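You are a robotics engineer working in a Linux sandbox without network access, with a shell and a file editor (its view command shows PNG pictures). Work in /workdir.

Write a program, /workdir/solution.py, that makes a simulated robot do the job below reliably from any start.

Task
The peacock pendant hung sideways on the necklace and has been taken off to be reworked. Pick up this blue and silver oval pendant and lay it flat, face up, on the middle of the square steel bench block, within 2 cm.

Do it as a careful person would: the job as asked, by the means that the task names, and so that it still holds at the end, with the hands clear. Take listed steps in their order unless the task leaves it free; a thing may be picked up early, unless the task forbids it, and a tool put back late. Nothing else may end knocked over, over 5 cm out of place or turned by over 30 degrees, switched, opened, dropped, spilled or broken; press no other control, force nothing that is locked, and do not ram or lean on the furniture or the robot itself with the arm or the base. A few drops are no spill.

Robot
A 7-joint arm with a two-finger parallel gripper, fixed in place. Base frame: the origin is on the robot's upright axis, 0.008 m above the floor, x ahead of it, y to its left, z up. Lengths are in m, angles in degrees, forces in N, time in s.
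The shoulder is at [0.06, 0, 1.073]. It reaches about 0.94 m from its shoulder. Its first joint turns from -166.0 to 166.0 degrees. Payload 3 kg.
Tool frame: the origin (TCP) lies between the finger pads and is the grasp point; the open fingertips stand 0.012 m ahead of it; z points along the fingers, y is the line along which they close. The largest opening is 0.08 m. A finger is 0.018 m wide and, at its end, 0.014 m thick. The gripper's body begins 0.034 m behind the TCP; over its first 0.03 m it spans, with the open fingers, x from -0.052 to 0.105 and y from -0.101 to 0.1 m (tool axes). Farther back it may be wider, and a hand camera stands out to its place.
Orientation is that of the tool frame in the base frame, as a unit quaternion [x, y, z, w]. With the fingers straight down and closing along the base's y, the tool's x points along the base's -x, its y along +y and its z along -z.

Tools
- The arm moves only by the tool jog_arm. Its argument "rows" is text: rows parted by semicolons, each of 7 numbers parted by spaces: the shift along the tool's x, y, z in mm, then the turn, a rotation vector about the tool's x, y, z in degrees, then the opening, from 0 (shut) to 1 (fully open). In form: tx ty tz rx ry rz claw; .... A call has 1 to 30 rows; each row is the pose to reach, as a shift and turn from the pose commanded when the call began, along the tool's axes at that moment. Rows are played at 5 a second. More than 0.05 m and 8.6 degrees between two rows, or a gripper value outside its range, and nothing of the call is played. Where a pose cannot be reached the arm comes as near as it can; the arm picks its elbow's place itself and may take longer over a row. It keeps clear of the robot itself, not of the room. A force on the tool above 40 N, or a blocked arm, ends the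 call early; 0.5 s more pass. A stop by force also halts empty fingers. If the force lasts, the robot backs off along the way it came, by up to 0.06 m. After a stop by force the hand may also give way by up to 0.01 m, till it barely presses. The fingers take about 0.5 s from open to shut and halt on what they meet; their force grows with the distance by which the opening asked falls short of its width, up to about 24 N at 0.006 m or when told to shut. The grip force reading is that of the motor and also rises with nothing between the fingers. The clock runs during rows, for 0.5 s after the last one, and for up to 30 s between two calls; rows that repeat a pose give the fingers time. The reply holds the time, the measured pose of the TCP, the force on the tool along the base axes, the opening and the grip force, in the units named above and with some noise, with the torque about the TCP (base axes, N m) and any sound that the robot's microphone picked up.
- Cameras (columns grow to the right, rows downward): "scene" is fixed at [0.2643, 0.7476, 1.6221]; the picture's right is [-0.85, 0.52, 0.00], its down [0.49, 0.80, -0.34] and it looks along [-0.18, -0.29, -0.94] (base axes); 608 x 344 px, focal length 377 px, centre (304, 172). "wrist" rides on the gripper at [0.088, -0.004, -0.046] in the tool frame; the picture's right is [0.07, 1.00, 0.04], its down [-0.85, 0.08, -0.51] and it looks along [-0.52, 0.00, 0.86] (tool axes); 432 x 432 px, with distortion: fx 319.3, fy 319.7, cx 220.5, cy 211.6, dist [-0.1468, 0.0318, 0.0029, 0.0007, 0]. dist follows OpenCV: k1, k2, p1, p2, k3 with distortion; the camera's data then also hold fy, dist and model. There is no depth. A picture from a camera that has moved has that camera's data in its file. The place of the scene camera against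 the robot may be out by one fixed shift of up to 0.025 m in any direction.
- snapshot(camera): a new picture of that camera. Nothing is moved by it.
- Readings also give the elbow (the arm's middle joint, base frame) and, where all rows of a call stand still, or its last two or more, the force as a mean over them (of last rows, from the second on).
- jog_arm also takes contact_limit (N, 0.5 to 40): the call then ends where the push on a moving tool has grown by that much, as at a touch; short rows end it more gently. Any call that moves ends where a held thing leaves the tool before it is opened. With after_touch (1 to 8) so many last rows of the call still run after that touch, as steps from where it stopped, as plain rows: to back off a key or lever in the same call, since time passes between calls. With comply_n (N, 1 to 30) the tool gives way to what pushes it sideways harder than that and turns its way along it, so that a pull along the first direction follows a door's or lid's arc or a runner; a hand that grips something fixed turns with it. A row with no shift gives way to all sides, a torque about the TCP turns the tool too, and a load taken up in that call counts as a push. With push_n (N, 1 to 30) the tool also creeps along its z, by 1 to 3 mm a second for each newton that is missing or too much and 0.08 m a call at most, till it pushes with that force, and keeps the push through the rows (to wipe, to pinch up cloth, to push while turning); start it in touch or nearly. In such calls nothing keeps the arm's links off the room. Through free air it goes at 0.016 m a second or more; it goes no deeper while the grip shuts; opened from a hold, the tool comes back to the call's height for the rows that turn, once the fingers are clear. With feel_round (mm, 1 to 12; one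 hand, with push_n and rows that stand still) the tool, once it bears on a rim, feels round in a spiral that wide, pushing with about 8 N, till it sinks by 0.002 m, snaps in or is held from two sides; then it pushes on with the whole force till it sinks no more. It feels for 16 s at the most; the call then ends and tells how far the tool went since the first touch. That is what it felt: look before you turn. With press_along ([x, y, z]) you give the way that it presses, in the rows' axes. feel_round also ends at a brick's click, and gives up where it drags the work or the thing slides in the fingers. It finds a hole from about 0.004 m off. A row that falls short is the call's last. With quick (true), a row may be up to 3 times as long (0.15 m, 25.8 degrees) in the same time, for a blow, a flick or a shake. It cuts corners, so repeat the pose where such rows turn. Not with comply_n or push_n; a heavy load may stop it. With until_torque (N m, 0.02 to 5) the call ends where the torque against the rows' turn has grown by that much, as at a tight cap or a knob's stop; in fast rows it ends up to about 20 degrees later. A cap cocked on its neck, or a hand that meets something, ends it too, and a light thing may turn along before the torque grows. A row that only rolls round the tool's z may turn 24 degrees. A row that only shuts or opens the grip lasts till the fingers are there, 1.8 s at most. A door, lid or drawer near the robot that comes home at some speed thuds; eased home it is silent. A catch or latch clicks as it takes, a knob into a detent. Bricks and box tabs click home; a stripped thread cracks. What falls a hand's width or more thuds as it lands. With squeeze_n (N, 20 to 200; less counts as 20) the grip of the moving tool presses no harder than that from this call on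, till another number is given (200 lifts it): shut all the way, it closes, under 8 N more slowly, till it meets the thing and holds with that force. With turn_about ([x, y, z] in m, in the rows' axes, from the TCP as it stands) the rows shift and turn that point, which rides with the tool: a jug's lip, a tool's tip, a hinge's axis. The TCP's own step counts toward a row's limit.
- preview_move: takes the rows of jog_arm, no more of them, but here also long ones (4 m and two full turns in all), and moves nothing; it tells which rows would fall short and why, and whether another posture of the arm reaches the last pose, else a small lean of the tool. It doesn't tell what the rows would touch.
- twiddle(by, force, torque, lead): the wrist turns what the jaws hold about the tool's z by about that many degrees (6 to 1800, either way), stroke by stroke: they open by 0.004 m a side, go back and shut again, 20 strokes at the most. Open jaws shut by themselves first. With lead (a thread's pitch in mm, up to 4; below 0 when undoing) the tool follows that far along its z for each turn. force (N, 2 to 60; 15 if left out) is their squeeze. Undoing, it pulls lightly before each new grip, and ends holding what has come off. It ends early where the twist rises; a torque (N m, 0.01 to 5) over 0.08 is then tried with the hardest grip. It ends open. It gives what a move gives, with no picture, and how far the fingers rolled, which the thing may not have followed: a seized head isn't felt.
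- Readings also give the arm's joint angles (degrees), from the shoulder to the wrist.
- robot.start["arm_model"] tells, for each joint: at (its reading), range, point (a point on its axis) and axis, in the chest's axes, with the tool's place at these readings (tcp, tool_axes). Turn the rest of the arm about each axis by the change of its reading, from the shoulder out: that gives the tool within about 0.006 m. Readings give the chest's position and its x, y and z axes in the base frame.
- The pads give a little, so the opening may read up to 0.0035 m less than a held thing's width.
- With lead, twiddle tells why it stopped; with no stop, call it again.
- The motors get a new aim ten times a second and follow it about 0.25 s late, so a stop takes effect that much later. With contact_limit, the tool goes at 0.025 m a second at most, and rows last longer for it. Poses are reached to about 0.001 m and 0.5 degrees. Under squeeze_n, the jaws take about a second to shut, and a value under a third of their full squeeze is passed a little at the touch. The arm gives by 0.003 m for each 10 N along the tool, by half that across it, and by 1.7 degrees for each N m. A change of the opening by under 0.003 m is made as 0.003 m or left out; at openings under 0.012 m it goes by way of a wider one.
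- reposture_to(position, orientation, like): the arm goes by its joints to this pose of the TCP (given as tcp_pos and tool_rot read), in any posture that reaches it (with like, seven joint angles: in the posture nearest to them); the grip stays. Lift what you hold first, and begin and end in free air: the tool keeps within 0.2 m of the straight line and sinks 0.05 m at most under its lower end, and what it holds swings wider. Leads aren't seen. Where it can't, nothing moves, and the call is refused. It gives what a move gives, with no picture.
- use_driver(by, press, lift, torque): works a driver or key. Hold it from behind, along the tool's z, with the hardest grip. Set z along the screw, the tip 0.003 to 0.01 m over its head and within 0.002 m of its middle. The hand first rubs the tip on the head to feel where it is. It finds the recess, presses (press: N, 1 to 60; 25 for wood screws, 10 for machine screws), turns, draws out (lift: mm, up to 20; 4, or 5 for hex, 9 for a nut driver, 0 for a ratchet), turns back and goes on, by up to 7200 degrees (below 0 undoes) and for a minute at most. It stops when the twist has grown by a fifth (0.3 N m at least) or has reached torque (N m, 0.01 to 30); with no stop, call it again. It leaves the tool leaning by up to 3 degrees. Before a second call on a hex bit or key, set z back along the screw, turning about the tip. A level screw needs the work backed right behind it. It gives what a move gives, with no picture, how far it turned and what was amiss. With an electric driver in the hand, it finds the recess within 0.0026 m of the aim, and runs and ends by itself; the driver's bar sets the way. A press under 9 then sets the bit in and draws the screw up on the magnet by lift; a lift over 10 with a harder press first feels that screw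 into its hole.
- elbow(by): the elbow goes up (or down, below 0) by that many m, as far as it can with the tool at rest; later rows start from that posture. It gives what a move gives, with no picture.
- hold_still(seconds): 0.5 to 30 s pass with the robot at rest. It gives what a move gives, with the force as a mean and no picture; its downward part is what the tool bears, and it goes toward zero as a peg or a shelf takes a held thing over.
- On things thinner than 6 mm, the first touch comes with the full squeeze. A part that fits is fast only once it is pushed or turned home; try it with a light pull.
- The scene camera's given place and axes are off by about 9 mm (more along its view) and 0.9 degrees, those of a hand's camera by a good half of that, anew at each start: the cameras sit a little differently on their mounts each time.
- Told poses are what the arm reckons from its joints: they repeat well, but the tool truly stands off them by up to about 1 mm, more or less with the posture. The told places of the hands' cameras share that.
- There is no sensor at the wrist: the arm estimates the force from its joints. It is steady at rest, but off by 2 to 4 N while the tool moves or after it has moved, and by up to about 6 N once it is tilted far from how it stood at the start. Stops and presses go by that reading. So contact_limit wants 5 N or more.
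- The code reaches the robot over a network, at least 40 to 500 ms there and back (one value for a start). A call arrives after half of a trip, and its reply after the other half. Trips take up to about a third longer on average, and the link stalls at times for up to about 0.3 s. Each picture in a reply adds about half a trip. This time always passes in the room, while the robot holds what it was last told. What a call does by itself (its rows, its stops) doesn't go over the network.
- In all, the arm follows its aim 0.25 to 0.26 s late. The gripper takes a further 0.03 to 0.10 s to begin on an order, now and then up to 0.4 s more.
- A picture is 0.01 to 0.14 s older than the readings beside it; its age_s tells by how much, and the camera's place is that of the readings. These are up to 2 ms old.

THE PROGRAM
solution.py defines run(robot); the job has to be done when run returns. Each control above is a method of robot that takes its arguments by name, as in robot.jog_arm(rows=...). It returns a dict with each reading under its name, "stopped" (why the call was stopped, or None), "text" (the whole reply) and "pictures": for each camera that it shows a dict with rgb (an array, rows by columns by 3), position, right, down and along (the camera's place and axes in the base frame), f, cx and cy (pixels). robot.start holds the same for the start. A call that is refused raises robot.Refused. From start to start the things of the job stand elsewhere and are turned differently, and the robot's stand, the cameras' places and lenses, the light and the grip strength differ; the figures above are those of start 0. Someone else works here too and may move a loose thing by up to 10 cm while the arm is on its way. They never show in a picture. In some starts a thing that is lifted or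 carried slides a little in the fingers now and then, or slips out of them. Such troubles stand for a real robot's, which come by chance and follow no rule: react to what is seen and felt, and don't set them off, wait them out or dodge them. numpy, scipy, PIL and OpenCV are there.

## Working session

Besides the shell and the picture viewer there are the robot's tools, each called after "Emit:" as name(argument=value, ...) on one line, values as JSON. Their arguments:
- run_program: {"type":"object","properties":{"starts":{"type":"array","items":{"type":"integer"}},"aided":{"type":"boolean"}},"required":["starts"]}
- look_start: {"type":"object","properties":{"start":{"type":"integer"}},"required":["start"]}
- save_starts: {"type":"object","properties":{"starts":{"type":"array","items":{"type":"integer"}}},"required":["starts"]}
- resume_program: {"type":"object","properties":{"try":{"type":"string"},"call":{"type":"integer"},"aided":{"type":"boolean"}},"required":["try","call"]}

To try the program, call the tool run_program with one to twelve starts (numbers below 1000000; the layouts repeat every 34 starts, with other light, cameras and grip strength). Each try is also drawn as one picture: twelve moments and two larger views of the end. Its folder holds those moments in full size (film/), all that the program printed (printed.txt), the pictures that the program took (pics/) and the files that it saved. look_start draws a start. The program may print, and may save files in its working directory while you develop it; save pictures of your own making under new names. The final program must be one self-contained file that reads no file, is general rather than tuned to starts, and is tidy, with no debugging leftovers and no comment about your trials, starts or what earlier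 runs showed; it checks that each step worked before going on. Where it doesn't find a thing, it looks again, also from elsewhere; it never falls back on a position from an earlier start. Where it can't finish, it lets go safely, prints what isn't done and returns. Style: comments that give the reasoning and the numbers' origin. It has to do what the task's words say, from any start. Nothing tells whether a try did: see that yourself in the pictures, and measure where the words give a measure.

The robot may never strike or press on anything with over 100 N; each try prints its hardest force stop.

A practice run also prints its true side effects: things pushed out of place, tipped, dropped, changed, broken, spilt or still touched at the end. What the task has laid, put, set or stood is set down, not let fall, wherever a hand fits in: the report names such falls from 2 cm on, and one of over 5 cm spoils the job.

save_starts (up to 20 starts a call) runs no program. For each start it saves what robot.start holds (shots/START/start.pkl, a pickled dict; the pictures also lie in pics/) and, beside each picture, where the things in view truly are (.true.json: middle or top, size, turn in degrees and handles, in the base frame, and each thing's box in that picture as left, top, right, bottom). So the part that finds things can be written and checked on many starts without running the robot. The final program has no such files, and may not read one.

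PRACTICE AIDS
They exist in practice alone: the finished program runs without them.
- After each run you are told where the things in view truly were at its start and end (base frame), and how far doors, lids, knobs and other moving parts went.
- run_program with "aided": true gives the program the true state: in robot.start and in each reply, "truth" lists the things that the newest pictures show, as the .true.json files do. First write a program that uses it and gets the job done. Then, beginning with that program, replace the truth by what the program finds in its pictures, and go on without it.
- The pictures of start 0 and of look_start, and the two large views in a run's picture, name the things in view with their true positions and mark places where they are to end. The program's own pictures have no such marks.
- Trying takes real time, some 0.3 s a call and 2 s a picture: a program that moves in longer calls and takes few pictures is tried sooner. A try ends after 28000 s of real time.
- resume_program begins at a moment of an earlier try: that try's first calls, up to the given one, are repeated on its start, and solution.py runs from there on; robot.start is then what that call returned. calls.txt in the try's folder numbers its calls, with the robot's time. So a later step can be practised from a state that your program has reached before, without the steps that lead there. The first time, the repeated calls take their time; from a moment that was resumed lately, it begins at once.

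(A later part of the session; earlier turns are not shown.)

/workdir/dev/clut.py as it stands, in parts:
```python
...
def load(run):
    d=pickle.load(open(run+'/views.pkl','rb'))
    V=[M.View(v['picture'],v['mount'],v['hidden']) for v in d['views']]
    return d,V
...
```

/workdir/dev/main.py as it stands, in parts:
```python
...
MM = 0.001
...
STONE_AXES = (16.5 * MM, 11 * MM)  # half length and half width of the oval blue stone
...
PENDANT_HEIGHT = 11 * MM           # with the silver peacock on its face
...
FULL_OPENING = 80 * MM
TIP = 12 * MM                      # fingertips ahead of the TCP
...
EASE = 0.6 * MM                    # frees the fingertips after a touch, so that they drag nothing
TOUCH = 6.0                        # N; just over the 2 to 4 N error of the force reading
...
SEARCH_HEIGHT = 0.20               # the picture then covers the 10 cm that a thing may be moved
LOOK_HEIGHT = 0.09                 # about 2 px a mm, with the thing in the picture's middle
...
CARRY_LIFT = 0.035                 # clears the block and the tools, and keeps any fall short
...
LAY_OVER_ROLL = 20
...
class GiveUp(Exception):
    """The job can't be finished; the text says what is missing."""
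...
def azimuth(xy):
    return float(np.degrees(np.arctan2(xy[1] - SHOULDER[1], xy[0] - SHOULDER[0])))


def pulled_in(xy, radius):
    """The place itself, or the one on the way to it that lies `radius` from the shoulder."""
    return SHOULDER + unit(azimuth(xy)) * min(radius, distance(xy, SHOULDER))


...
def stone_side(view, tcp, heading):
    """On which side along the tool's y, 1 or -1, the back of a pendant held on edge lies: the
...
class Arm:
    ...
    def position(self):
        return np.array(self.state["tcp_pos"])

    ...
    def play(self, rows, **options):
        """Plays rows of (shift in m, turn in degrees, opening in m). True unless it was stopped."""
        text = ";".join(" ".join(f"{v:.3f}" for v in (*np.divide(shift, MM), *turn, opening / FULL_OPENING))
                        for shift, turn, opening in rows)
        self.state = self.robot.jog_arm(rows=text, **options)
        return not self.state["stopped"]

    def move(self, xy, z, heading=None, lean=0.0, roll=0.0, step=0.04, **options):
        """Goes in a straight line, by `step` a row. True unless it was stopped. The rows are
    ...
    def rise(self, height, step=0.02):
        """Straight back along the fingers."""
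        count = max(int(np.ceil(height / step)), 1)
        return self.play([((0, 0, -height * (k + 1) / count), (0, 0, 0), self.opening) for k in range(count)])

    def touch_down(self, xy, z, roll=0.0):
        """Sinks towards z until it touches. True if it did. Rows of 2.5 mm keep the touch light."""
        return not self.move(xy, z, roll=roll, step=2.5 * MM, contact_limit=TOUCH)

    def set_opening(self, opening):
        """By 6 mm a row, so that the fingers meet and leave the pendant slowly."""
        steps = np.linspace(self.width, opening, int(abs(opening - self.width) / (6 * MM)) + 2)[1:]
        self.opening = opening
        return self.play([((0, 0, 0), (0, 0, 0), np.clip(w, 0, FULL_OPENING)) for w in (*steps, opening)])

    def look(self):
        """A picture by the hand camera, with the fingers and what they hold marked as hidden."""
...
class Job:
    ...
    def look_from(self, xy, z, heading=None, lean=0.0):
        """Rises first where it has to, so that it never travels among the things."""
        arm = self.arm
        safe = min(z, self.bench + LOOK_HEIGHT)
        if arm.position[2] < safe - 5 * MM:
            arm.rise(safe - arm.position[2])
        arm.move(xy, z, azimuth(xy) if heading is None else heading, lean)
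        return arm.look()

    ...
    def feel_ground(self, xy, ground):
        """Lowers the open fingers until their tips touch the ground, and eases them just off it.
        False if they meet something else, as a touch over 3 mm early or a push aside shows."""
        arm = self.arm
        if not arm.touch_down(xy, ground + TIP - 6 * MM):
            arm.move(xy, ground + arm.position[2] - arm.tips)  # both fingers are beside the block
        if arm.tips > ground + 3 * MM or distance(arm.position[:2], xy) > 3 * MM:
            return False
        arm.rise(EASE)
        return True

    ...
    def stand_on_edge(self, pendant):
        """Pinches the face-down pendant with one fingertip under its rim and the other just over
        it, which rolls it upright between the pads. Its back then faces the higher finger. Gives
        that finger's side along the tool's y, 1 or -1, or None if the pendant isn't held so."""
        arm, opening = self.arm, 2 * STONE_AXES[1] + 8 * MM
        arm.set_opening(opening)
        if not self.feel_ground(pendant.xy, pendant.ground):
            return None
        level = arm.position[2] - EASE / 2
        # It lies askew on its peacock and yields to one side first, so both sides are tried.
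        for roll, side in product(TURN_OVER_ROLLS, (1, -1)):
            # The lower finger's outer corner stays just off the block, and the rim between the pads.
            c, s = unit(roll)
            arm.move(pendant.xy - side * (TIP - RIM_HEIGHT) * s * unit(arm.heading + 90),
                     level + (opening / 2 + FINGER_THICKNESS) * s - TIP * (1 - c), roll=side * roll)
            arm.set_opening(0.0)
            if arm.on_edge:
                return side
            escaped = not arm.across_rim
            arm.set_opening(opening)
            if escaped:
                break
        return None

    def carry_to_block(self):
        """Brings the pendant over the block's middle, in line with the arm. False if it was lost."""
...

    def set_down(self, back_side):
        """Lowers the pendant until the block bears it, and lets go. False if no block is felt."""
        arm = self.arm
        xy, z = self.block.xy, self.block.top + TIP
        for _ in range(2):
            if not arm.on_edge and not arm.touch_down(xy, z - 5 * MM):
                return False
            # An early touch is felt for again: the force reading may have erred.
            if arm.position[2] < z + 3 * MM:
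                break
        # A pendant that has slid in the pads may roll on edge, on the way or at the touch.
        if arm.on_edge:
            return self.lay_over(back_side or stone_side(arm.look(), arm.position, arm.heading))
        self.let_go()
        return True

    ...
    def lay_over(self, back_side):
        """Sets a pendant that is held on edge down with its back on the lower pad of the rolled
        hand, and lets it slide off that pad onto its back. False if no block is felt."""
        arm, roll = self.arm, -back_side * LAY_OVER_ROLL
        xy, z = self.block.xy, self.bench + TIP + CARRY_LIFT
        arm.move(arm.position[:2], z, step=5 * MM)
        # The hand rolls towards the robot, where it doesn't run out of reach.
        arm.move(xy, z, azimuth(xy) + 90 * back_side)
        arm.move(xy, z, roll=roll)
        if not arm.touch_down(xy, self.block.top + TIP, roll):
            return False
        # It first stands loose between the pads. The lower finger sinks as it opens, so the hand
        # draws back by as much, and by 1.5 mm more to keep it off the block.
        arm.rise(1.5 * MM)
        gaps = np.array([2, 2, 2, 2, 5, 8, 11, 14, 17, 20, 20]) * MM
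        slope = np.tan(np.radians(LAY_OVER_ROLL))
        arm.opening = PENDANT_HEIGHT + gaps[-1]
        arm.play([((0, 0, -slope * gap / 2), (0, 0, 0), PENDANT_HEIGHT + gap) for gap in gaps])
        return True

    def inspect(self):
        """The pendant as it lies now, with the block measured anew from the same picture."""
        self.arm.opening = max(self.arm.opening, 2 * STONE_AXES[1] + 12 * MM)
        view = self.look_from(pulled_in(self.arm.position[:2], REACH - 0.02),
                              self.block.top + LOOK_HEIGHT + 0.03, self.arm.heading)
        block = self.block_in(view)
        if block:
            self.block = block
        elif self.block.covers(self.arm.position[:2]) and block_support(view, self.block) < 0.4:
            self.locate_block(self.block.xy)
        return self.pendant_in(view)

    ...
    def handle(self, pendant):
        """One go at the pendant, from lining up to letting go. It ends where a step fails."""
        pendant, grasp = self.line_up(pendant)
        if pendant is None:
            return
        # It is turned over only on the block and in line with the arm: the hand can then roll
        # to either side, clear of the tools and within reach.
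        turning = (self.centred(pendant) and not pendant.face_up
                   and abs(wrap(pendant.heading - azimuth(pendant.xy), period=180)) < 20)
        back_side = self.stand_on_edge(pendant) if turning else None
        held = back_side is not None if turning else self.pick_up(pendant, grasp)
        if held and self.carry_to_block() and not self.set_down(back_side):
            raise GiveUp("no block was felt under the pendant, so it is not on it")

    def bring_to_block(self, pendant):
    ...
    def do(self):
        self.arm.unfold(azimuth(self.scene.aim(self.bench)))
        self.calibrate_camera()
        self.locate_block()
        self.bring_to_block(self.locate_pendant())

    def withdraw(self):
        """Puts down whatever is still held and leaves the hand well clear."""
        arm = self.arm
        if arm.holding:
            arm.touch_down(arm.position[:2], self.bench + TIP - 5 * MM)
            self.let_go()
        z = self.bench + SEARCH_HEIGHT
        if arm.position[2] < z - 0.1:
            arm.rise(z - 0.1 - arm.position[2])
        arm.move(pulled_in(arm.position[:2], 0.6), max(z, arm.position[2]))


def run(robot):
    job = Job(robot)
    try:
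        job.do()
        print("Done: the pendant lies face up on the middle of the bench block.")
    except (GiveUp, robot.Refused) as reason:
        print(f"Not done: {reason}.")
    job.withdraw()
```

```bash
cd /workdir && grep -n " 30[5-9]\.\| 31[0-6]\." runs/031_start31/calls.txt; cat dev/mkexp.py; cat dev/flip.py | head -60; ls runs/031_start31/film
```

```text
187:187 306.0 s jog_arm
188:188 306.2 s snapshot
189:189 308.0 s jog_arm
190:190 308.2 s snapshot
191:191 312.3 s jog_arm
192:192 313.5 s jog_arm
193:193 314.3 s jog_arm
194:194 315.4 s jog_arm
195:195 316.8 s jog_arm
import sys,pickle
run,body=sys.argv[1:3]
d=pickle.load(open('runs/'+run+'/views.pkl','rb')); b=d['block']
head='''
def setup(robot):
    robot.start['pictures']=dict(robot.start.get('pictures') or {}); robot.start['pictures'].update(robot.snapshot(camera='scene')['pictures'])
    job=Job(robot); job.bench=%r; job.arm.mount=np.array(%r); job.block=Block(np.array(%r),%r,%r); job.arm.opening=job.arm.width
    return job
'''%(float(d['bench']),d['mount'].tolist(),b['xy'].tolist(),float(b['heading']),float(b['top']))
open('solution.py','w').write(open('dev/main.py').read()+head+open(body).read()+open('dev/trace.py').read())
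def rep(job,tag,pic=True):
    arm=job.arm
    n=arm.look().n if pic else -1
    print('  ',tag,'V%d'%n,'z%.1f'%((arm.position[2]-job.block.top)/MM),'w%.1f'%(arm.width/MM),'Fz',arm.state['ft_force'][2],(arm.state['stopped'] or '')[:45],'REACH' if 'out of reach' in arm.state['text'] else '',end='')
def show(job,p):
    print(' P',None if p is None else ('up' if p.face_up else 'DOWN','blue %.2f'%p.blue,'block' if p.ground==job.block.top else 'BENCH',np.round((p.xy-job.block.xy)/MM).tolist(),'h%.0f'%p.heading))
00_0s.png
01_22s.png
02_48s.png
03_65s.png
04_88s.png
05_106s.png
06_135s.png
07_160s.png
08_200s.png
09_237s.png
10_297s.png
11_346s.png
```

View /workdir/runs/031_start31/film.png

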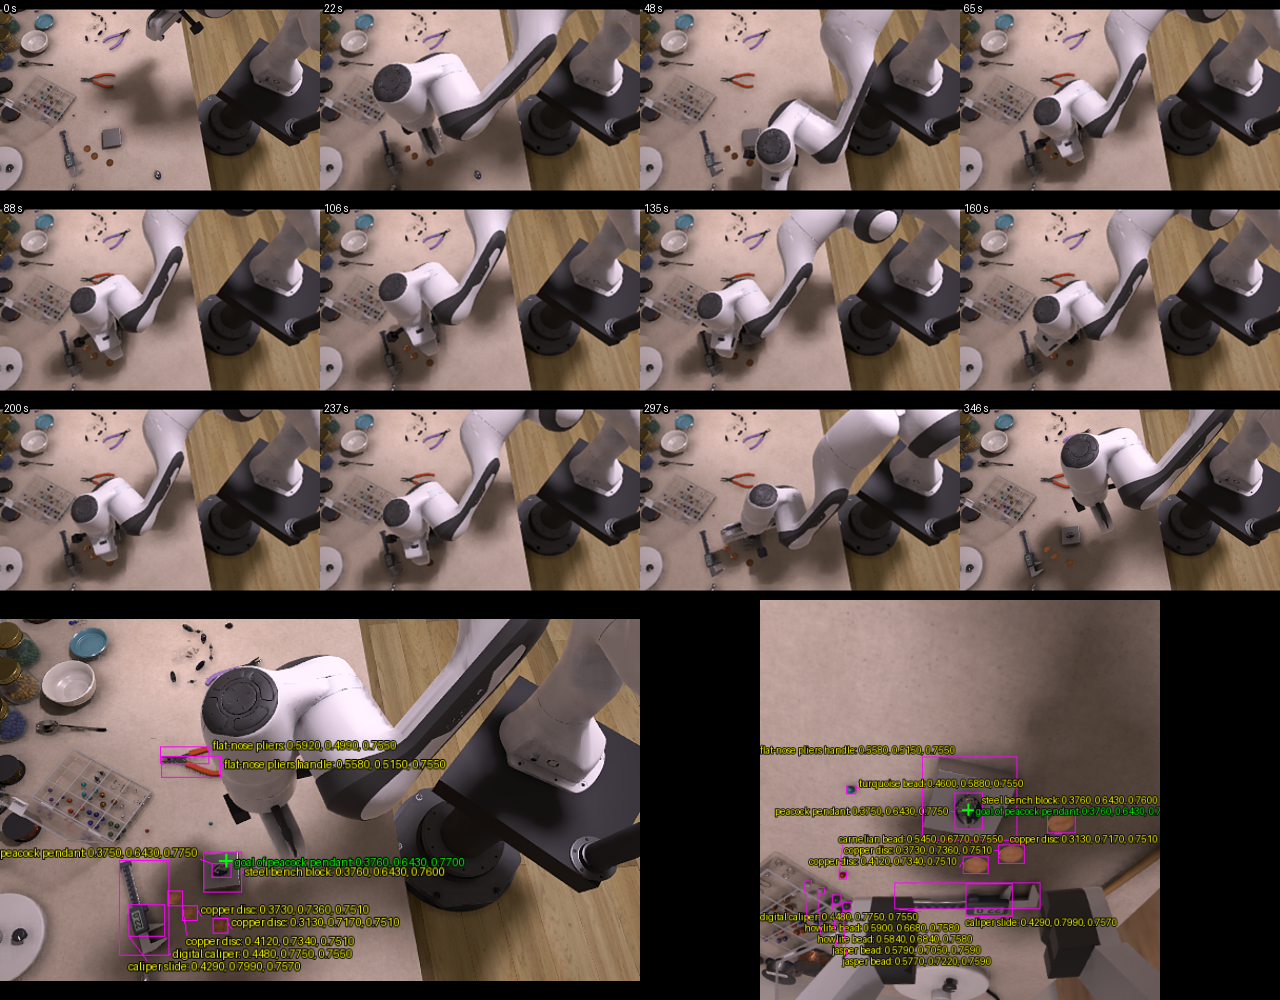

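```bash
cd /workdir && cat > dev/e20.py <<'E'
def run(robot):
    arm=Arm(robot); arm.opening=arm.width
    def show(): print(arm.state['text'][:520].replace('\n',' | '))
    show()
    arm.rise(EASE); show()
    arm.set_opening(0.0); show()
E
cat dev/main.py dev/e20.py > solution.py
```

```text
(no output)
```

Emit:
resume_program(try="031_start31", call=191)

```text
start 31: the program ran to its end; ended at 314 s after 2 calls; force stops 2, the hardest at 40 N; side effects: none; picture: runs/032_start31/film.png
truly, at the start (base frame, m): peacock pendant middle [0.153, 0.642, 0.756], turned -115.0 degrees; bench block face top [0.367, 0.647, 0.77], turned -49.0 degrees; chain-nose pliers middle [0.65, 0.295, 0.755], turned -84.0 degrees; flat-nose pliers middle [0.592, 0.499, 0.755], turned 52.0 degrees; chain-nose pliers handle middle [0.685, 0.307, 0.755], turned to -0.0 degrees (shut 17.0, open 0.0); flat-nose pliers handle middle [0.558, 0.515, 0.755], turned to -0.0 degrees (shut 17.0, open 0.0); stone bead link middle [0.743, 0.297, 0.755], turned 135.0 degrees; stone bead link middle [0.73, 0.372, 0.755], turned 52.0 degrees; wire-wrapped silk bead middle [0.746, 0.329, 0.756], turned -83.0 degrees; stone bead link middle [0.764, 0.275, 0.755], turned -45.0 degrees; steel bench block middle [0.367, 0.647, 0.76], turned -43.0 degrees
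truly, at the end (base frame, m): peacock pendant middle [0.36, 0.648, 0.775], turned 81.0 degrees; bench block face top [0.375, 0.642, 0.77], turned -49.0 degrees; steel bench block middle [0.375, 0.642, 0.76], turned -43.0 degrees; copper disc middle [0.313, 0.717, 0.751], turned -28.0 degrees; copper disc middle [0.373, 0.736, 0.751], turned -37.0 degrees; copper disc middle [0.412, 0.734, 0.751], turned -59.0 degrees; turquoise bead middle [0.46, 0.588, 0.755], turned 6.0 degrees; caliper slide middle [0.429, 0.799, 0.757], slid to 0.022 (shut 0.0, open 0.1); digital caliper middle [0.448, 0.775, 0.755], turned -28.0 degrees; chasing hammer middle [0.247, 0.811, 0.763], turned 30.0 degrees; flat-nose pliers handle middle [0.558, 0.515, 0.755], turned to -0.0 degrees (shut 17.0, open 0.0); flat-nose pliers middle [0.592, 0.499, 0.755], turned 52.0 degrees; bead organiser box middle [0.674, 0.689, 0.764], turned 11.0 degrees; bead box lid middle [0.66, 0.77, 0.839], turned to 105.0 degrees (shut 0.0, open 105.0); bead box catch middle [0.658, 0.777, 0.904], turned to -0.0 degrees (shut 0.0, open 30.0); white task lamp switch middle [0.559, 0.94, 0.783], turned to 60.0 degrees (shut 0.0, open 60.0)
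truly, parts that move: chain-nose pliers handle turns from 17 (shut) to 0 (open) degrees: -0 at the start, -0 to -0 on the way, -0 at the end; flat-nose pliers handle turns from 17 (shut) to 0 (open) degrees: -0 at the start, -0 to -0 on the way, -0 at the end; caliper slide slides from 0 (shut) to 100 (open) mm: 22 at the start, 22 to 22 on the way, 22 at the end; bead box catch turns from 0 (shut) to 30 (open) degrees: -0 at the start, -0 to -0 on the way, -0 at the end; bead box lid turns from 0 (shut) to 105 (open) degrees: 105 at the start, 105 to 105 on the way, 105 at the end; white task lamp switch turns from 0 (shut) to 60 (open) degrees: 60 at the start, 60 to 60 on the way, 60 at the end
time: 312.3 | tcp_pos: [0.3607, 0.6476, 0.7818] | tool_rot: [0.076, 0.997, 0.0, 0.001] | ft_force: [0.0, -3.2, 6.7] | wrist_torque: [0.48, 0.29, 0.0] | gripper_width: 0.0367 | gripper_force: 0.1 | joint angles: [70.8, 51.7, -7.0, 84.1, 7.7, 44.6, 69.7] | elbow: [0.1681, 0.2793, 1.2051] | joints allow a turn about the tool's z of: [60.0, -310.0] | chest position: [0.0001, -0.0, 1.0729] | chest axes: [[1.0, 0.0, 0.0], [0.0, 1.0, 0.0], [0.0, 0.0, 1.0]] | stopped in row 16: the force on the tool changed by as much as was asked; the commanded 
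time: 313.5 | tcp_pos: [0.3607, 0.6475, 0.7819] | tool_rot: [0.076, 0.997, 0.0, 0.001] | ft_force: [1.3, -0.5, 0.3] | wrist_torque: [0.16, 0.13, -0.05] | gripper_width: 0.0367 | gripper_force: 0.0 | joint angles: [70.8, 51.6, -7.0, 84.2, 7.7, 44.6, 69.7] | elbow: [0.1681, 0.2793, 1.2051] | joints allow a turn about the tool's z of: [60.0, -310.0] | chest position: [0.0001, -0.0, 1.0729] | chest axes: [[1.0, 0.0, 0.0], [0.0, 1.0, 0.0], [0.0, 0.0, 1.0]] | stops so far: 1, the hardest at 40 N | stopped in row 1: the force on the tool passed it
time: 314.3 | tcp_pos: [0.3605, 0.6474, 0.7819] | tool_rot: [0.076, 0.997, 0.001, 0.001] | ft_force: [-0.3, -1.9, -0.2] | mean force: [-0.33, -4.01, 9.67] | wrist_torque: [0.28, 0.02, -0.11] | gripper_width: 0.0367 | gripper_force: 0.1 | joint angles: [70.8, 51.6, -7.0, 84.3, 7.7, 44.4, 69.6] | elbow: [0.1681, 0.2793, 1.2051] | joints allow a turn about the tool's z of: [60.0, -310.0] | chest position: [0.0001, -0.0001, 1.0729] | chest axes: [[1.0, 0.0, 0.0], [0.0, 1.0, 0.0001], [0.0, -0.0001, 1.0]] | stops so far: 2, the hardest at 40 N | st
```

```bash
cd /workdir && cat > dev/e20.py <<'E'
def run(robot):
    arm=Arm(robot); arm.opening=arm.width
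    def show(): s=arm.state; print(s['time'],s['tcp_pos'],s['joint angles'],s['elbow'],s['ft_force'],s['stopped'])
    show()
    arm.rise(EASE); show()
    arm.rise(0.005); show()
    arm.rise(0.0); show()
    arm.rise(0.0); show()
    print(robot.start.get('arm_model',{}).get('range'))
E
cat dev/main.py dev/e20.py > solution.py; python - <<'E'
import pickle
d=pickle.load(open('/workdir/runs/031_start31/views.pkl','rb'))
for i,v in enumerate(d['views']): s=v['state']; print(i,s['time'],s['tcp_pos'],s['joint angles'])
print(pickle.load(open('/workdir/shots/31/start.pkl','rb'))['arm_model']['range'])
E
```

```text
0 4.5 [0.3199, 0.5188, 0.9806] [59.8, 11.3, 3.7, 118.1, -0.8, 50.6, -1.8]
1 6.2 [0.2747, 0.5386, 0.9796] [62.5, 11.3, 6.0, 118.2, -1.5, 50.4, 3.5]
2 8.2 [0.2983, 0.5297, 0.8684] [60.5, 22.5, 5.3, 120.8, -3.2, 36.7, 2.2]
3 12.5 [0.2983, 0.5291, 0.8678] [42.6, 24.4, 23.3, 120.6, -16.0, 37.7, -99.2]
4 14.6 [0.2274, 0.5341, 0.8784] [63.5, 19.4, 13.6, 125.0, -46.5, 41.7, -62.4]
5 22.0 [0.3459, 0.6342, 0.9493] [62.3, 32.7, 4.3, 90.0, -3.2, 57.3, 2.0]
6 25.6 [0.1359, 0.6307, 0.9506] [73.2, 22.8, 11.0, 106.2, -5.6, 51.7, 3.8]
7 29.1 [0.1534, 0.642, 0.8401] [63.4, 36.9, 19.7, 104.0, -17.2, 42.2, -62.1]
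8 31.3 [0.1541, 0.6421, 0.7949] [64.5, 41.9, 18.1, 103.1, -19.9, 37.9, -61.6]
9 45.4 [0.2423, 0.6438, 0.8888] [48.6, 37.3, 29.6, 98.1, -22.8, 51.1, -104.9]
10 48.1 [0.2178, 0.6436, 0.8397] [48.5, 42.0, 31.1, 99.9, -28.9, 46.0, -118.2]
11 50.2 [0.2175, 0.6417, 0.7944] [49.3, 47.0, 29.7, 99.0, -32.4, 42.7, -121.4]
12 62.0 [0.3684, 0.645, 0.7958] [38.7, 56.5, 33.3, 82.9, -35.9, 51.3, -161.2]
13 70.4 [0.3677, 0.6461, 0.89] [35.9, 48.2, 37.8, 84.0, -32.1, 58.9, -163.3]
14 72.5 [0.3689, 0.6465, 0.8578] [36.8, 51.0, 36.4, 83.7, -33.8, 56.3, -163.0]
15 74.5 [0.3686, 0.6469, 0.8144] [38.0, 55.2, 34.6, 82.9, -35.7, 53.2, -162.7]
16 107.5 [0.3685, 0.6464, 0.8887] [35.3, 48.9, 38.8, 83.6, -33.1, 59.3, -164.0]
17 112.7 [0.4266, 0.6602, 0.8409] [49.0, 54.9, 17.6, 70.6, -17.1, 56.8, -61.6]
18 118.0 [0.4239, 0.6636, 0.7948] [42.2, 63.2, 29.4, 67.3, -31.4, 57.0, -137.5]
19 122.2 [0.4228, 0.6612, 0.8406] [45.5, 56.3, 23.5, 70.0, -22.4, 58.3, -91.5]
20 126.8 [0.4245, 0.6622, 0.7949] [42.3, 62.9, 29.1, 67.6, -31.4, 57.0, -134.9]
21 138.7 [0.3753, 0.6426, 0.7966] [37.0, 57.4, 35.1, 82.4, -37.9, 52.2, -160.5]
22 146.9 [0.3752, 0.6429, 0.8888] [34.2, 49.2, 39.6, 83.5, -33.8, 59.7, -162.7]
23 150.7 [0.3752, 0.6435, 0.8586] [42.3, 47.9, 27.8, 84.4, -25.7, 54.0, -101.1]
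24 152.7 [0.3737, 0.6437, 0.8142] [44.1, 52.0, 25.5, 83.5, -26.2, 50.6, -95.3]
25 166.6 [0.3764, 0.6429, 0.8892] [34.1, 49.2, 39.5, 83.4, -33.6, 59.7, -154.8]
26 169.0 [0.3857, 0.6525, 0.8582] [38.2, 52.7, 34.7, 79.4, -32.4, 57.9, -137.4]
27 171.1 [0.3842, 0.6529, 0.8146] [39.6, 56.6, 32.7, 78.8, -33.8, 54.4, -134.9]
28 181.9 [0.3781, 0.6428, 0.7975] [36.0, 58.1, 36.5, 81.7, -39.1, 53.3, -160.2]
29 190.2 [0.3781, 0.6432, 0.8888] [33.3, 49.9, 40.8, 83.3, -35.3, 59.9, -162.2]
30 192.5 [0.3794, 0.6462, 0.8585] [35.3, 52.4, 38.1, 82.2, -35.5, 57.5, -154.3]
31 194.5 [0.3789, 0.646, 0.8143] [36.5, 56.6, 36.2, 81.4, -37.4, 54.4, -154.1]
32 225.2 [0.3795, 0.646, 0.8893] [34.2, 50.1, 40.0, 82.2, -34.5, 60.3, -155.4]
33 227.5 [0.3858, 0.6646, 0.8582] [38.4, 55.8, 37.0, 75.0, -34.8, 60.7, -150.2]
34 229.5 [0.3864, 0.6645, 0.814] [39.3, 59.6, 35.2, 74.7, -36.7, 56.8, -149.9]
35 240.0 [0.3768, 0.643, 0.7975] [35.8, 58.2, 36.9, 81.8, -39.5, 53.3, -159.9]
36 248.5 [0.3765, 0.6425, 0.889] [33.0, 49.8, 41.2, 83.6, -35.5, 59.9, -161.8]
37 250.6 [0.3784, 0.6462, 0.8593] [34.5, 52.8, 39.4, 82.4, -36.6, 57.8, -159.3]
38 252.6 [0.3782, 0.6451, 0.8136] [35.8, 56.8, 37.2, 81.7, -38.4, 54.5, -158.0]
39 282.6 [0.3765, 0.6434, 0.7967] [36.0, 58.3, 36.7, 81.6, -39.1, 53.3, -160.4]
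40 303.7 [0.3754, 0.6411, 0.8897] [73.2, 41.4, -12.0, 85.6, 10.0, 54.0, 84.8]
41 306.0 [0.3602, 0.6475, 0.8584] [72.3, 43.6, -8.9, 86.5, 7.5, 50.2, 72.8]
42 308.0 [0.3597, 0.6478, 0.8142] [71.0, 48.1, -7.2, 85.3, 7.8, 47.0, 69.5]
43 318.2 [0.361, 0.6477, 0.8891] [71.2, 40.9, -7.7, 85.9, 6.2, 53.4, 70.4]
44 320.2 [0.3609, 0.6479, 0.8589] [70.9, 43.8, -7.3, 85.6, 6.7, 51.3, 71.1]
45 322.3 [0.3606, 0.6476, 0.8144] [70.5, 48.0, -6.6, 85.5, 6.6, 46.8, 69.7]
46 334.3 [0.3759, 0.6422, 0.7961] [57.7, 50.5, 7.6, 83.9, -8.0, 46.3, 4.3]
47 342.9 [0.3756, 0.6421, 0.8882] [56.7, 41.4, 9.0, 85.3, -7.4, 53.8, 3.7]
[[-164.0, 164.0], [-99.0, 99.0], [-164.0, 164.0], [6.0, 174.0], [-164.0, 164.0], [-33.0, 179.0], [-209.0, 119.0]]
```

Emit:
resume_program(try="031_start31", call=191)

```text
start 31: the program ran to its end; ended at 317 s after 4 calls; force stops 3, the hardest at 40 N; side effects: none; picture: runs/033_start31/film.png
truly, at the start (base frame, m): peacock pendant middle [0.153, 0.642, 0.756], turned -115.0 degrees; bench block face top [0.367, 0.647, 0.77], turned -49.0 degrees; chain-nose pliers middle [0.65, 0.295, 0.755], turned -84.0 degrees; flat-nose pliers middle [0.592, 0.499, 0.755], turned 52.0 degrees; chain-nose pliers handle middle [0.685, 0.307, 0.755], turned to -0.0 degrees (shut 17.0, open 0.0); flat-nose pliers handle middle [0.558, 0.515, 0.755], turned to -0.0 degrees (shut 17.0, open 0.0); stone bead link middle [0.743, 0.297, 0.755], turned 135.0 degrees; stone bead link middle [0.73, 0.372, 0.755], turned 52.0 degrees; wire-wrapped silk bead middle [0.746, 0.329, 0.756], turned -83.0 degrees; stone bead link middle [0.764, 0.275, 0.755], turned -45.0 degrees; steel bench block middle [0.367, 0.647, 0.76], turned -43.0 degrees
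truly, at the end (base frame, m): peacock pendant middle [0.36, 0.648, 0.775], turned 81.0 degrees; bench block face top [0.375, 0.643, 0.77], turned -49.0 degrees; steel bench block middle [0.375, 0.643, 0.76], turned -43.0 degrees; copper disc middle [0.313, 0.717, 0.751], turned -28.0 degrees; copper disc middle [0.373, 0.736, 0.751], turned -37.0 degrees; copper disc middle [0.412, 0.734, 0.751], turned -59.0 degrees; turquoise bead middle [0.46, 0.588, 0.755], turned 6.0 degrees; caliper slide middle [0.429, 0.799, 0.757], slid to 0.022 (shut 0.0, open 0.1); digital caliper middle [0.448, 0.775, 0.755], turned -28.0 degrees; chasing hammer middle [0.247, 0.811, 0.763], turned 30.0 degrees; flat-nose pliers handle middle [0.558, 0.515, 0.755], turned to -0.0 degrees (shut 17.0, open 0.0); flat-nose pliers middle [0.592, 0.499, 0.755], turned 52.0 degrees; bead organiser box middle [0.674, 0.689, 0.764], turned 11.0 degrees; bead box lid middle [0.66, 0.77, 0.839], turned to 105.0 degrees (shut 0.0, open 105.0); bead box catch middle [0.658, 0.777, 0.904], turned to -0.0 degrees (shut 0.0, open 30.0); white task lamp switch middle [0.559, 0.94, 0.783], turned to 60.0 degrees (shut 0.0, open 60.0)
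truly, parts that move: chain-nose pliers handle turns from 17 (shut) to 0 (open) degrees: -0 at the start, -0 to -0 on the way, -0 at the end; flat-nose pliers handle turns from 17 (shut) to 0 (open) degrees: -0 at the start, -0 to -0 on the way, -0 at the end; caliper slide slides from 0 (shut) to 100 (open) mm: 22 at the start, 22 to 22 on the way, 22 at the end; bead box lid turns from 0 (shut) to 105 (open) degrees: 105 at the start, 105 to 105 on the way, 105 at the end; bead box catch turns from 0 (shut) to 30 (open) degrees: -0 at the start, -0 to -0 on the way, -0 at the end; white task lamp switch turns from 0 (shut) to 60 (open) degrees: 60 at the start, 60 to 60 on the way, 60 at the end
312.3 [0.3607, 0.6476, 0.7818] [70.8, 51.7, -7.0, 84.1, 7.7, 44.6, 69.7] [0.1681, 0.2793, 1.2051] [0.0, -3.2, 6.7] stopped in row 16: the force on the tool changed by as much as was asked; the commanded pose now lies on the row's line, as far along as the tool got
313.5 [0.3607, 0.6475, 0.7819] [70.8, 51.6, -7.0, 84.2, 7.7, 44.6, 69.7] [0.1681, 0.2793, 1.2051] [1.3, -0.5, 0.3] stopped in row 1: the force on the tool passed its limit at 40 N (the readings are from after the stop); the commanded pose is now the measured one
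314.3 [0.3606, 0.6476, 0.7819] [70.8, 51.7, -7.0, 84.2, 7.7, 44.6, 69.7] [0.1681, 0.2793, 1.2051] [-0.6, -0.7, -0.9] stopped in row 1: the force on the tool passed its limit at 40 N (the readings are from after the stop); the commanded pose is now the measured one
315.6 [0.3607, 0.6476, 0.7823] [70.8, 51.6, -7.0, 84.2, 7.7, 44.5, 69.7] [0.1681, 0.2793, 1.2051] [0.7, 0.5, 0.3] stopped in row 1: the force on the tool passed its limit at 40 N (the readings are from after the stop); the commanded pose is now the measured one
316.6 [0.3606, 0.6475, 0.7818] [70.8, 51.6, -7.0, 84.2, 7.7, 44.5, 69.7] [0.1681, 0.2793, 1.2051] [0.3, -0.8, 1.0] None
[[-164.0, 164.0], [-99.0, 99.0], [-164.0, 164.0], [6.0, 174.0], [-164.0, 164.0], [-33.0, 179.0], [-209.0, 119.0]]
```

```bash
cd /workdir && cat > dev/e20.py <<'E'
def run(robot):
    arm=Arm(robot); arm.opening=0.0360
    def show(t): s=arm.state; print(t,s['time'],s['tcp_pos'],s['ft_force'],s.get('mean force'),s['stopped'] and s['stopped'][:200])
    show('start'); xy=np.array([0.3601,0.6475]); z0=arm.position[2]
    for k in range(6):
        arm.touch_down(xy,0.7689+TIP-6*MM); show('touch')
        arm.state=robot.hold_still(seconds=1); show('  hold')
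        arm.rise(EASE); show('  ease')
        for _ in range(4):
            if arm.move(xy,z0): break
    for k in range(6):
        d=arm.position[2]-(0.7689+TIP-6*MM); n=int(np.ceil(d/0.0025))
        arm.play([((0,0,d*(i+1)/n),(0,0,0),arm.opening) for i in range(n)]+[((0,0,d-EASE),(0,0,0),arm.opening)],contact_limit=TOUCH,after_touch=1); show('touch+after')
        arm.state=robot.hold_still(seconds=1); show('  hold')
        for _ in range(4):
            if arm.move(xy,z0): break
E
cat dev/main.py dev/e20.py > solution.py
```

```text
(no output)
```

Emit:
resume_program(try="031_start31", call=190)

```text
start 31: the program ran to its end; ended at 399 s after 42 calls; force stops 5, the hardest at 40 N; side effects: none; picture: runs/034_start31/film.png
truly, at the start (base frame, m): peacock pendant middle [0.153, 0.642, 0.756], turned -115.0 degrees; bench block face top [0.367, 0.647, 0.77], turned -49.0 degrees; chain-nose pliers middle [0.65, 0.295, 0.755], turned -84.0 degrees; flat-nose pliers middle [0.592, 0.499, 0.755], turned 52.0 degrees; chain-nose pliers handle middle [0.685, 0.307, 0.755], turned to -0.0 degrees (shut 17.0, open 0.0); flat-nose pliers handle middle [0.558, 0.515, 0.755], turned to -0.0 degrees (shut 17.0, open 0.0); stone bead link middle [0.743, 0.297, 0.755], turned 135.0 degrees; stone bead link middle [0.73, 0.372, 0.755], turned 52.0 degrees; wire-wrapped silk bead middle [0.746, 0.329, 0.756], turned -83.0 degrees; stone bead link middle [0.764, 0.275, 0.755], turned -45.0 degrees; steel bench block middle [0.367, 0.647, 0.76], turned -43.0 degrees
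truly, at the end (base frame, m): peacock pendant middle [0.361, 0.647, 0.775], turned 83.0 degrees; bench block face top [0.376, 0.643, 0.77], turned -49.0 degrees; steel bench block middle [0.376, 0.643, 0.76], turned -43.0 degrees; copper disc middle [0.313, 0.717, 0.751], turned -28.0 degrees; copper disc middle [0.373, 0.736, 0.751], turned -37.0 degrees; copper disc middle [0.412, 0.734, 0.751], turned -59.0 degrees; caliper slide middle [0.429, 0.799, 0.757], slid to 0.022 (shut 0.0, open 0.1); digital caliper middle [0.448, 0.775, 0.755], turned -28.0 degrees; carnelian bead middle [0.545, 0.677, 0.755], turned 2.0 degrees; chasing hammer middle [0.247, 0.811, 0.763], turned 30.0 degrees; jasper bead middle [0.579, 0.705, 0.759], turned 11.0 degrees; howlite bead middle [0.584, 0.684, 0.758], turned 152.0 degrees; howlite bead middle [0.59, 0.668, 0.758], turned 11.0 degrees; flat-nose pliers handle middle [0.558, 0.515, 0.755], turned to -0.0 degrees (shut 17.0, open 0.0); jasper bead middle [0.595, 0.707, 0.759], turned -161.0 degrees; howlite bead middle [0.602, 0.686, 0.758], turned 58.0 degrees
truly, parts that move: chain-nose pliers handle turns from 17 (shut) to 0 (open) degrees: -0 at the start, -0 to -0 on the way, -0 at the end; flat-nose pliers handle turns from 17 (shut) to 0 (open) degrees: -0 at the start, -0 to -0 on the way, -0 at the end; caliper slide slides from 0 (shut) to 100 (open) mm: 22 at the start, 22 to 22 on the way, 22 at the end; bead box catch turns from 0 (shut) to 30 (open) degrees: -0 at the start, -0 to -0 on the way, -0 at the end; bead box lid turns from 0 (shut) to 105 (open) degrees: 105 at the start, 105 to 105 on the way, 105 at the end; white task lamp switch turns from 0 (shut) to 60 (open) degrees: 60 at the start, 60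 to 60 on the way, 60 at the end
opped in row 1: the force on the tool passed its limit at 40 N (the readings are from after the stop); the commanded pose is now the measured one
touch 334.5 [0.3599, 0.6479, 0.7821] [0.8, 0.4, 2.5] None stopped in row 15: the force on the tool changed by as much as was asked; the commanded pose now lies on the row's line, as far along as the tool got
  hold 336.2 [0.3599, 0.6479, 0.7821] [1.0, 0.5, 1.2] [0.92, 0.51, 1.47] None
  ease 337.1 [0.3599, 0.6479, 0.7821] [1.0, 0.6, 1.2] None None
touch 342.4 [0.3601, 0.648, 0.782] [-0.4, -1.9, 0.6] None stopped in row 17: the force on the tool changed by as much as was asked; the commanded pose now lies on the row's line, as far along as the tool got
  hold 344.1 [0.3601, 0.648, 0.782] [-0.3, -1.6, 0.3] [-0.27, -1.62, 0.36] None
  ease 345.0 [0.3601, 0.648, 0.782] [-0.2, -1.6, 0.3] None None
touch 350.4 [0.3599, 0.6475, 0.7832] [-0.1, 0.3, -1.0] None stopped in row 16: the force on the tool changed by as much as was asked; the commanded pose now lies on the row's line, as far along as the tool got
  hold 351.9 [0.3599, 0.6476, 0.7846] [-1.5, 0.0, 1.2] [-0.14, -1.48, 2.48] the force on the tool passed its limit at 40 N (the readings are from after the stop); the commanded pose is now the measured one
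  ease 352.8 [0.36, 0.6475, 0.783] [-0.9, 0.9, 1.1] None None
touch+after 358.4 [0.3601, 0.6477, 0.7822] [0.5, -0.1, -0.5] None None
  hold 360.2 [0.3601, 0.6478, 0.7823] [0.6, -0.2, -0.1] [0.51, -0.22, -0.04] None
touch+after 365.9 [0.3597, 0.6471, 0.782] [1.8, -0.8, 1.7] None None
  hold 367.7 [0.3598, 0.6471, 0.782] [1.8, -0.8, 1.6] [1.79, -0.81, 1.71] None
touch+after 373.6 [0.3608, 0.6476, 0.782] [-0.1, -0.7, -0.8] None None
  hold 375.3 [0.3608, 0.6476, 0.782] [0.0, -0.7, -0.9] [-0.13, -0.75, -0.66] None
touch+after 381.1 [0.3601, 0.6479, 0.7821] [0.3, -1.4, 2.5] None None
  hold 382.9 [0.3601, 0.6479, 0.7821] [0.3, -1.5, 2.4] [0.26, -1.46, 2.56] None
touch+after 389.1 [0.3596, 0.6468, 0.7823] [-0.2, 0.2, 2.8] None stopped in row 17: the force on the tool passed its limit at 40 N (the readings are from after the stop); the commanded pose is now the measured one
  hold 390.3 [0.3595, 0.647, 0.7834] [-0.2, -0.3, -0.4] [-0.69, -1.5, 5.66] the force on the tool passed its limit at 40 N (the readings are from after the stop); the commanded pose is now the measured one
touch+after 395.9 [0.3601, 0.6475, 0.782] [0.4, -0.3, 1.3] None None
  hold 397.6 [0.3602, 0.6475, 0.7821] [-0.8, -1.8, 5.3] [0.43, -0.33, 1.32] None
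```

```bash
cd /workdir && cat > dev/e20.py <<'E'
def run(robot):
    arm=Arm(robot); arm.opening=0.0360
    z0=arm.position[2]
    for name,xy,g in (('edge',(0.3601,0.6475),0.7689),('bench',(0.28,0.60),0.7499)):
      for h in (-9,171):
        for step in (2.5,1.0):
            out=''
            for _ in range(6):
                if arm.move(arm.position[:2],z0): break
            arm.move(xy,z0,h)
            for k in range(8):
                arm.move(xy,g+TIP-6*MM,step=step*MM,contact_limit=TOUCH)
                s=arm.state=robot.hold_still(seconds=0.6)
                out+=' %.1f%s'%(s['mean force'][2],'!' if s['stopped'] else '')
                for _ in range(6):
                    if arm.move(xy,g+TIP+(6+k*0.3)*MM): break
                    out+='x'
            print(name,h,step,out)
E
cat dev/main.py dev/e20.py > solution.py
```

```text
(no output)
```

Emit:
resume_program(try="031_start31", call=190)

```text
start 31: the program ran to its end; ended at 694 s after 220 calls; force stops 6, the hardest at 40 N; side effects: none; picture: runs/035_start31/film.png
truly, at the start (base frame, m): peacock pendant middle [0.153, 0.642, 0.756], turned -115.0 degrees; bench block face top [0.367, 0.647, 0.77], turned -49.0 degrees; chain-nose pliers middle [0.65, 0.295, 0.755], turned -84.0 degrees; flat-nose pliers middle [0.592, 0.499, 0.755], turned 52.0 degrees; chain-nose pliers handle middle [0.685, 0.307, 0.755], turned to -0.0 degrees (shut 17.0, open 0.0); flat-nose pliers handle middle [0.558, 0.515, 0.755], turned to -0.0 degrees (shut 17.0, open 0.0); stone bead link middle [0.743, 0.297, 0.755], turned 135.0 degrees; stone bead link middle [0.73, 0.372, 0.755], turned 52.0 degrees; wire-wrapped silk bead middle [0.746, 0.329, 0.756], turned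 -83.0 degrees; stone bead link middle [0.764, 0.275, 0.755], turned -45.0 degrees; steel bench block middle [0.367, 0.647, 0.76], turned -43.0 degrees
truly, at the end (base frame, m): peacock pendant middle [0.36, 0.646, 0.775], turned 82.0 degrees; bench block face top [0.377, 0.642, 0.77], turned -49.0 degrees; steel bench block middle [0.377, 0.642, 0.76], turned -43.0 degrees; copper disc middle [0.313, 0.717, 0.751], turned -28.0 degrees; copper disc middle [0.373, 0.736, 0.751], turned -37.0 degrees; copper disc middle [0.412, 0.734, 0.751], turned -59.0 degrees; caliper slide middle [0.429, 0.799, 0.757], slid to 0.022 (shut 0.0, open 0.1); chasing hammer middle [0.247, 0.811, 0.763], turned 30.0 degrees; digital caliper middle [0.448, 0.775, 0.755], turned -28.0 degrees; flat-nose pliers handle middle [0.558, 0.515, 0.755], turned to -0.0 degrees (shut 17.0, open 0.0); flat-nose pliers middle [0.592, 0.499, 0.755], turned 52.0 degrees; bead organiser box middle [0.674, 0.689, 0.764], turned 11.0 degrees; bead box lid middle [0.66, 0.77, 0.839], turned to 105.0 degrees (shut 0.0, open 105.0); bead box catch middle [0.658, 0.777, 0.904], turned to -0.0 degrees (shut 0.0, open 30.0); white task lamp switch middle [0.559, 0.94, 0.783], turned to 60.0 degrees (shut 0.0, open 60.0)
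truly, parts that move: chain-nose pliers handle turns from 17 (shut) to 0 (open) degrees: -0 at the start, -0 to -0 on the way, -0 at the end; flat-nose pliers handle turns from 17 (shut) to 0 (open) degrees: -0 at the start, -0 to -0 on the way, -0 at the end; caliper slide slides from 0 (shut) to 100 (open) mm: 22 at the start, 22 to 22 on the way, 22 at the end; bead box lid turns from 0 (shut) to 105 (open) degrees: 105 at the start, 105 to 105 on the way, 105 at the end; bead box catch turns from 0 (shut) to 30 (open) degrees: -0 at the start, -0 to -0 on the way, -0 at the end; white task lamp switch turns from 0 (shut) to 60 (open) degrees: 60 at the start, 60 to 60 on the way, 60 at the end
edge -9 2.5  1.1 1.4 0.4 1.1 1.4 0.7 0.1 0.3
edge -9 1.0  -0.4 2.1 0.6! 1.2 2.1 0.4 3.8!x 2.2
edge 171 2.5  1.1 -0.5 -0.0 1.7 -1.3 1.7 0.3 1.2
edge 171 1.0  1.7 5.5! 2.0 1.4 0.4 1.8 1.7 0.8
bench -9 2.5  2.9 0.8 0.8 1.3 -0.7 0.3 1.7 1.2
bench -9 1.0  1.9 1.0 2.2 2.7 1.6 1.6 1.5 1.5
bench 171 2.5  -0.1 -0.1 0.4 -0.1 -0.3 -0.9 0.8 1.6
bench 171 1.0  1.9 1.5 1.2 1.5 0.9 2.5 1.6 1.4
```

```bash
cd /workdir && python - <<'E'
s=open('dev/main.py').read()
def rep(a,b):
    global s
    assert s.count(a)==1,(s.count(a),a)
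    s=s.replace(a,b)
rep('''    def touch_down(self, xy, z, roll=0.0):
''','''    def rise_to(self, z):
        """True if the TCP is then about that high. A fingertip that chatters on the block may
        stop the first tries."""
        for _ in range(8):
            if self.position[2] > z - 8 * MM:
                return True
            self.rise(z - self.position[2])
        return False

    def touch_down(self, xy, z, roll=0.0):
''')
rep('''        """By 6 mm a row, so that the fingers meet and leave the pendant slowly."""
        steps = np.linspace(self.width, opening, int(abs(opening - self.width) / (6 * MM)) + 2)[1:]
        self.opening = opening
        return self.play([((0, 0, 0), (0, 0, 0), np.clip(w, 0, FULL_OPENING)) for w in (*steps, opening)])
''','''        """By 6 mm a row, so that the fingers meet and leave the pendant slowly. When it rolls
        between the pads the robot takes it for lost and halts them, so they are told again."""
        self.opening = opening
        for _ in range(3):
            steps = np.linspace(self.width, opening, int(abs(opening - self.width) / (6 * MM)) + 2)[1:]
            if self.play([((0, 0, 0), (0, 0, 0), np.clip(w, 0, FULL_OPENING)) for w in (*steps, opening)]):
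                break
''')
rep('''        safe = min(z, self.bench + LOOK_HEIGHT)
        if arm.position[2] < safe - 5 * MM:
            arm.rise(safe - arm.position[2])
''','''        if not arm.rise_to(min(z, self.bench + LOOK_HEIGHT)):
            raise GiveUp("the hand could not be lifted, so the pendant's place was not checked")
''')
rep('''        level = arm.position[2] - EASE / 2
''','''        level = arm.position[2]
''')
rep('''        arm.move(arm.position[:2], z, step=5 * MM)
        # The hand rolls towards the robot, where it doesn't run out of reach.
        arm.move(xy, z, azimuth(xy) + 90 * back_side)
        arm.move(xy, z, roll=roll)
        if not arm.touch_down(xy, self.block.top + TIP, roll):
            return False
''','''        # The hand rolls towards the robot, where it doesn't run out of reach.
        if not (arm.move(arm.position[:2], z, step=5 * MM) and arm.move(xy, z, azimuth(xy) + 90 * back_side)
                and arm.move(xy, z, roll=roll)):
            return
        self.feel_block(self.block.top + TIP, roll)
        if not arm.holding:
            return
''')
open('dev/main.py','w').write(s)
E
grep -n "def carry_to_block" dev/main.py
```

```text
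865:    def carry_to_block(self):
```

```bash
cd /workdir && python - <<'E'
s=open('dev/main.py').read()
i=s.index('    def set_down(self, back_side):'); j=s.index('    def inspect(self):')
s=s[:i]+'''    def set_down(self, back_side=None):
        """Lowers the pendant until it is borne, and lets go. Should the block have been taken
        away, it comes to lie on the bench."""
        arm, xy = self.arm, self.arm.position[:2]
        for _ in range(2):  # an early touch is felt for again: the force reading may have erred
            if arm.holding and not arm.on_edge:
                arm.touch_down(xy, self.bench)
            if arm.tips < self.block.top + 3 * MM:
                break
        # A pendant that has slid in the pads may roll on edge, on the way or at the touch.
        if arm.on_edge:
            self.lay_over(back_side or stone_side(arm.look(), arm.position, arm.heading))
        elif arm.holding:
            arm.rise(1 * MM)  # fingers that open while they press on the block drag it along
            arm.set_opening(max(arm.width, 2 * STONE_AXES[1]) + 12 * MM)

    def lay_over(self, back_side):
        """Sets a pendant that is held on edge down with its back on the lower pad of the rolled
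        hand, and lets it slide off that pad onto its back."""
        arm, roll = self.arm, -back_side * LAY_OVER_ROLL
        xy, z = arm.position[:2], self.bench + TIP + CARRY_LIFT
        arm.move(xy, z, step=5 * MM)
        # The hand rolls towards the robot, where it doesn't run out of reach.
        arm.move(xy, z, azimuth(xy) + 90 * back_side)
        if arm.holding:
            arm.move(xy, z, roll=roll)
        if arm.holding:
            arm.touch_down(xy, self.bench, roll)
        if not arm.holding:
            return
        # It first stands loose between the pads. The lower finger sinks as it opens, so the hand
        # draws back by as much, and by 1.5 mm more to keep it off the block.
        arm.rise(1.5 * MM)
        gaps = np.array([2, 2, 2, 2, 5, 8, 11, 14, 17, 20, 20]) * MM
        slope = np.tan(np.radians(LAY_OVER_ROLL))
        arm.opening = PENDANT_HEIGHT + gaps[-1]
        arm.play([((0, 0, -slope * gap / 2), (0, 0, 0), PENDANT_HEIGHT + gap) for gap in gaps])

'''+s[j:]
def rep(a,b):
    global s
    assert s.count(a)==1,(s.count(a),a)
    s=s.replace(a,b)
rep('''        if held and self.carry_to_block() and not self.set_down(back_side):
            raise GiveUp("no block was felt under the pendant, so it is not on it")
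''','''        if held and self.carry_to_block():
            self.set_down(back_side)
''')
rep('''    def touch_down(self, xy, z, roll=0.0):
        """Sinks towards z until it touches. True if it did. Rows of 2.5 mm keep the touch light."""
        return not self.move(xy, z, roll=roll, step=2.5 * MM, contact_limit=TOUCH)
''','''    def touch_down(self, xy, ground, roll=0.0):
        """Sinks until it touches, and tells if it did. It aims 6 mm under the ground, for the
        error of that height and the arm's give; rows of 2.5 mm keep the touch light."""
        return not self.move(xy, ground + TIP - 6 * MM, roll=roll, step=2.5 * MM, contact_limit=TOUCH)
''')
rep('''        if not arm.touch_down(xy, ground + TIP - 6 * MM):
''','''        if not arm.touch_down(xy, ground):
''')
i=s.index('    def withdraw(self):')
s=s[:i]+'''    def withdraw(self):
        """Puts down whatever is still held and leaves the hand well clear."""
        arm = self.arm
        if arm.holding:
            self.set_down()
        if arm.rise_to(self.bench + LOOK_HEIGHT):
            arm.move(pulled_in(arm.position[:2], 0.6), max(self.bench + SEARCH_HEIGHT, arm.position[2]))


def run(robot):
    job = Job(robot)
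    try:
        job.do()
        print("Done: the pendant lies face up on the middle of the bench block.")
    except (GiveUp, robot.Refused) as reason:
        print(f"Not done: {reason}.")
    try:
        job.withdraw()
    except robot.Refused as reason:
        print(f"Not done: the hand was not drawn clear: {reason}.")
'''
open('dev/main.py','w').write(s)
E
wc dev/main.py; grep -n "let_go" dev/main.py; (cat dev/main.py; echo 'SEED=0; N=5; RANGE=(26,48)'; cat dev/drop.py dev/trace.py) > solution.py
```

```text
  986  6521 49463 dev/main.py
```

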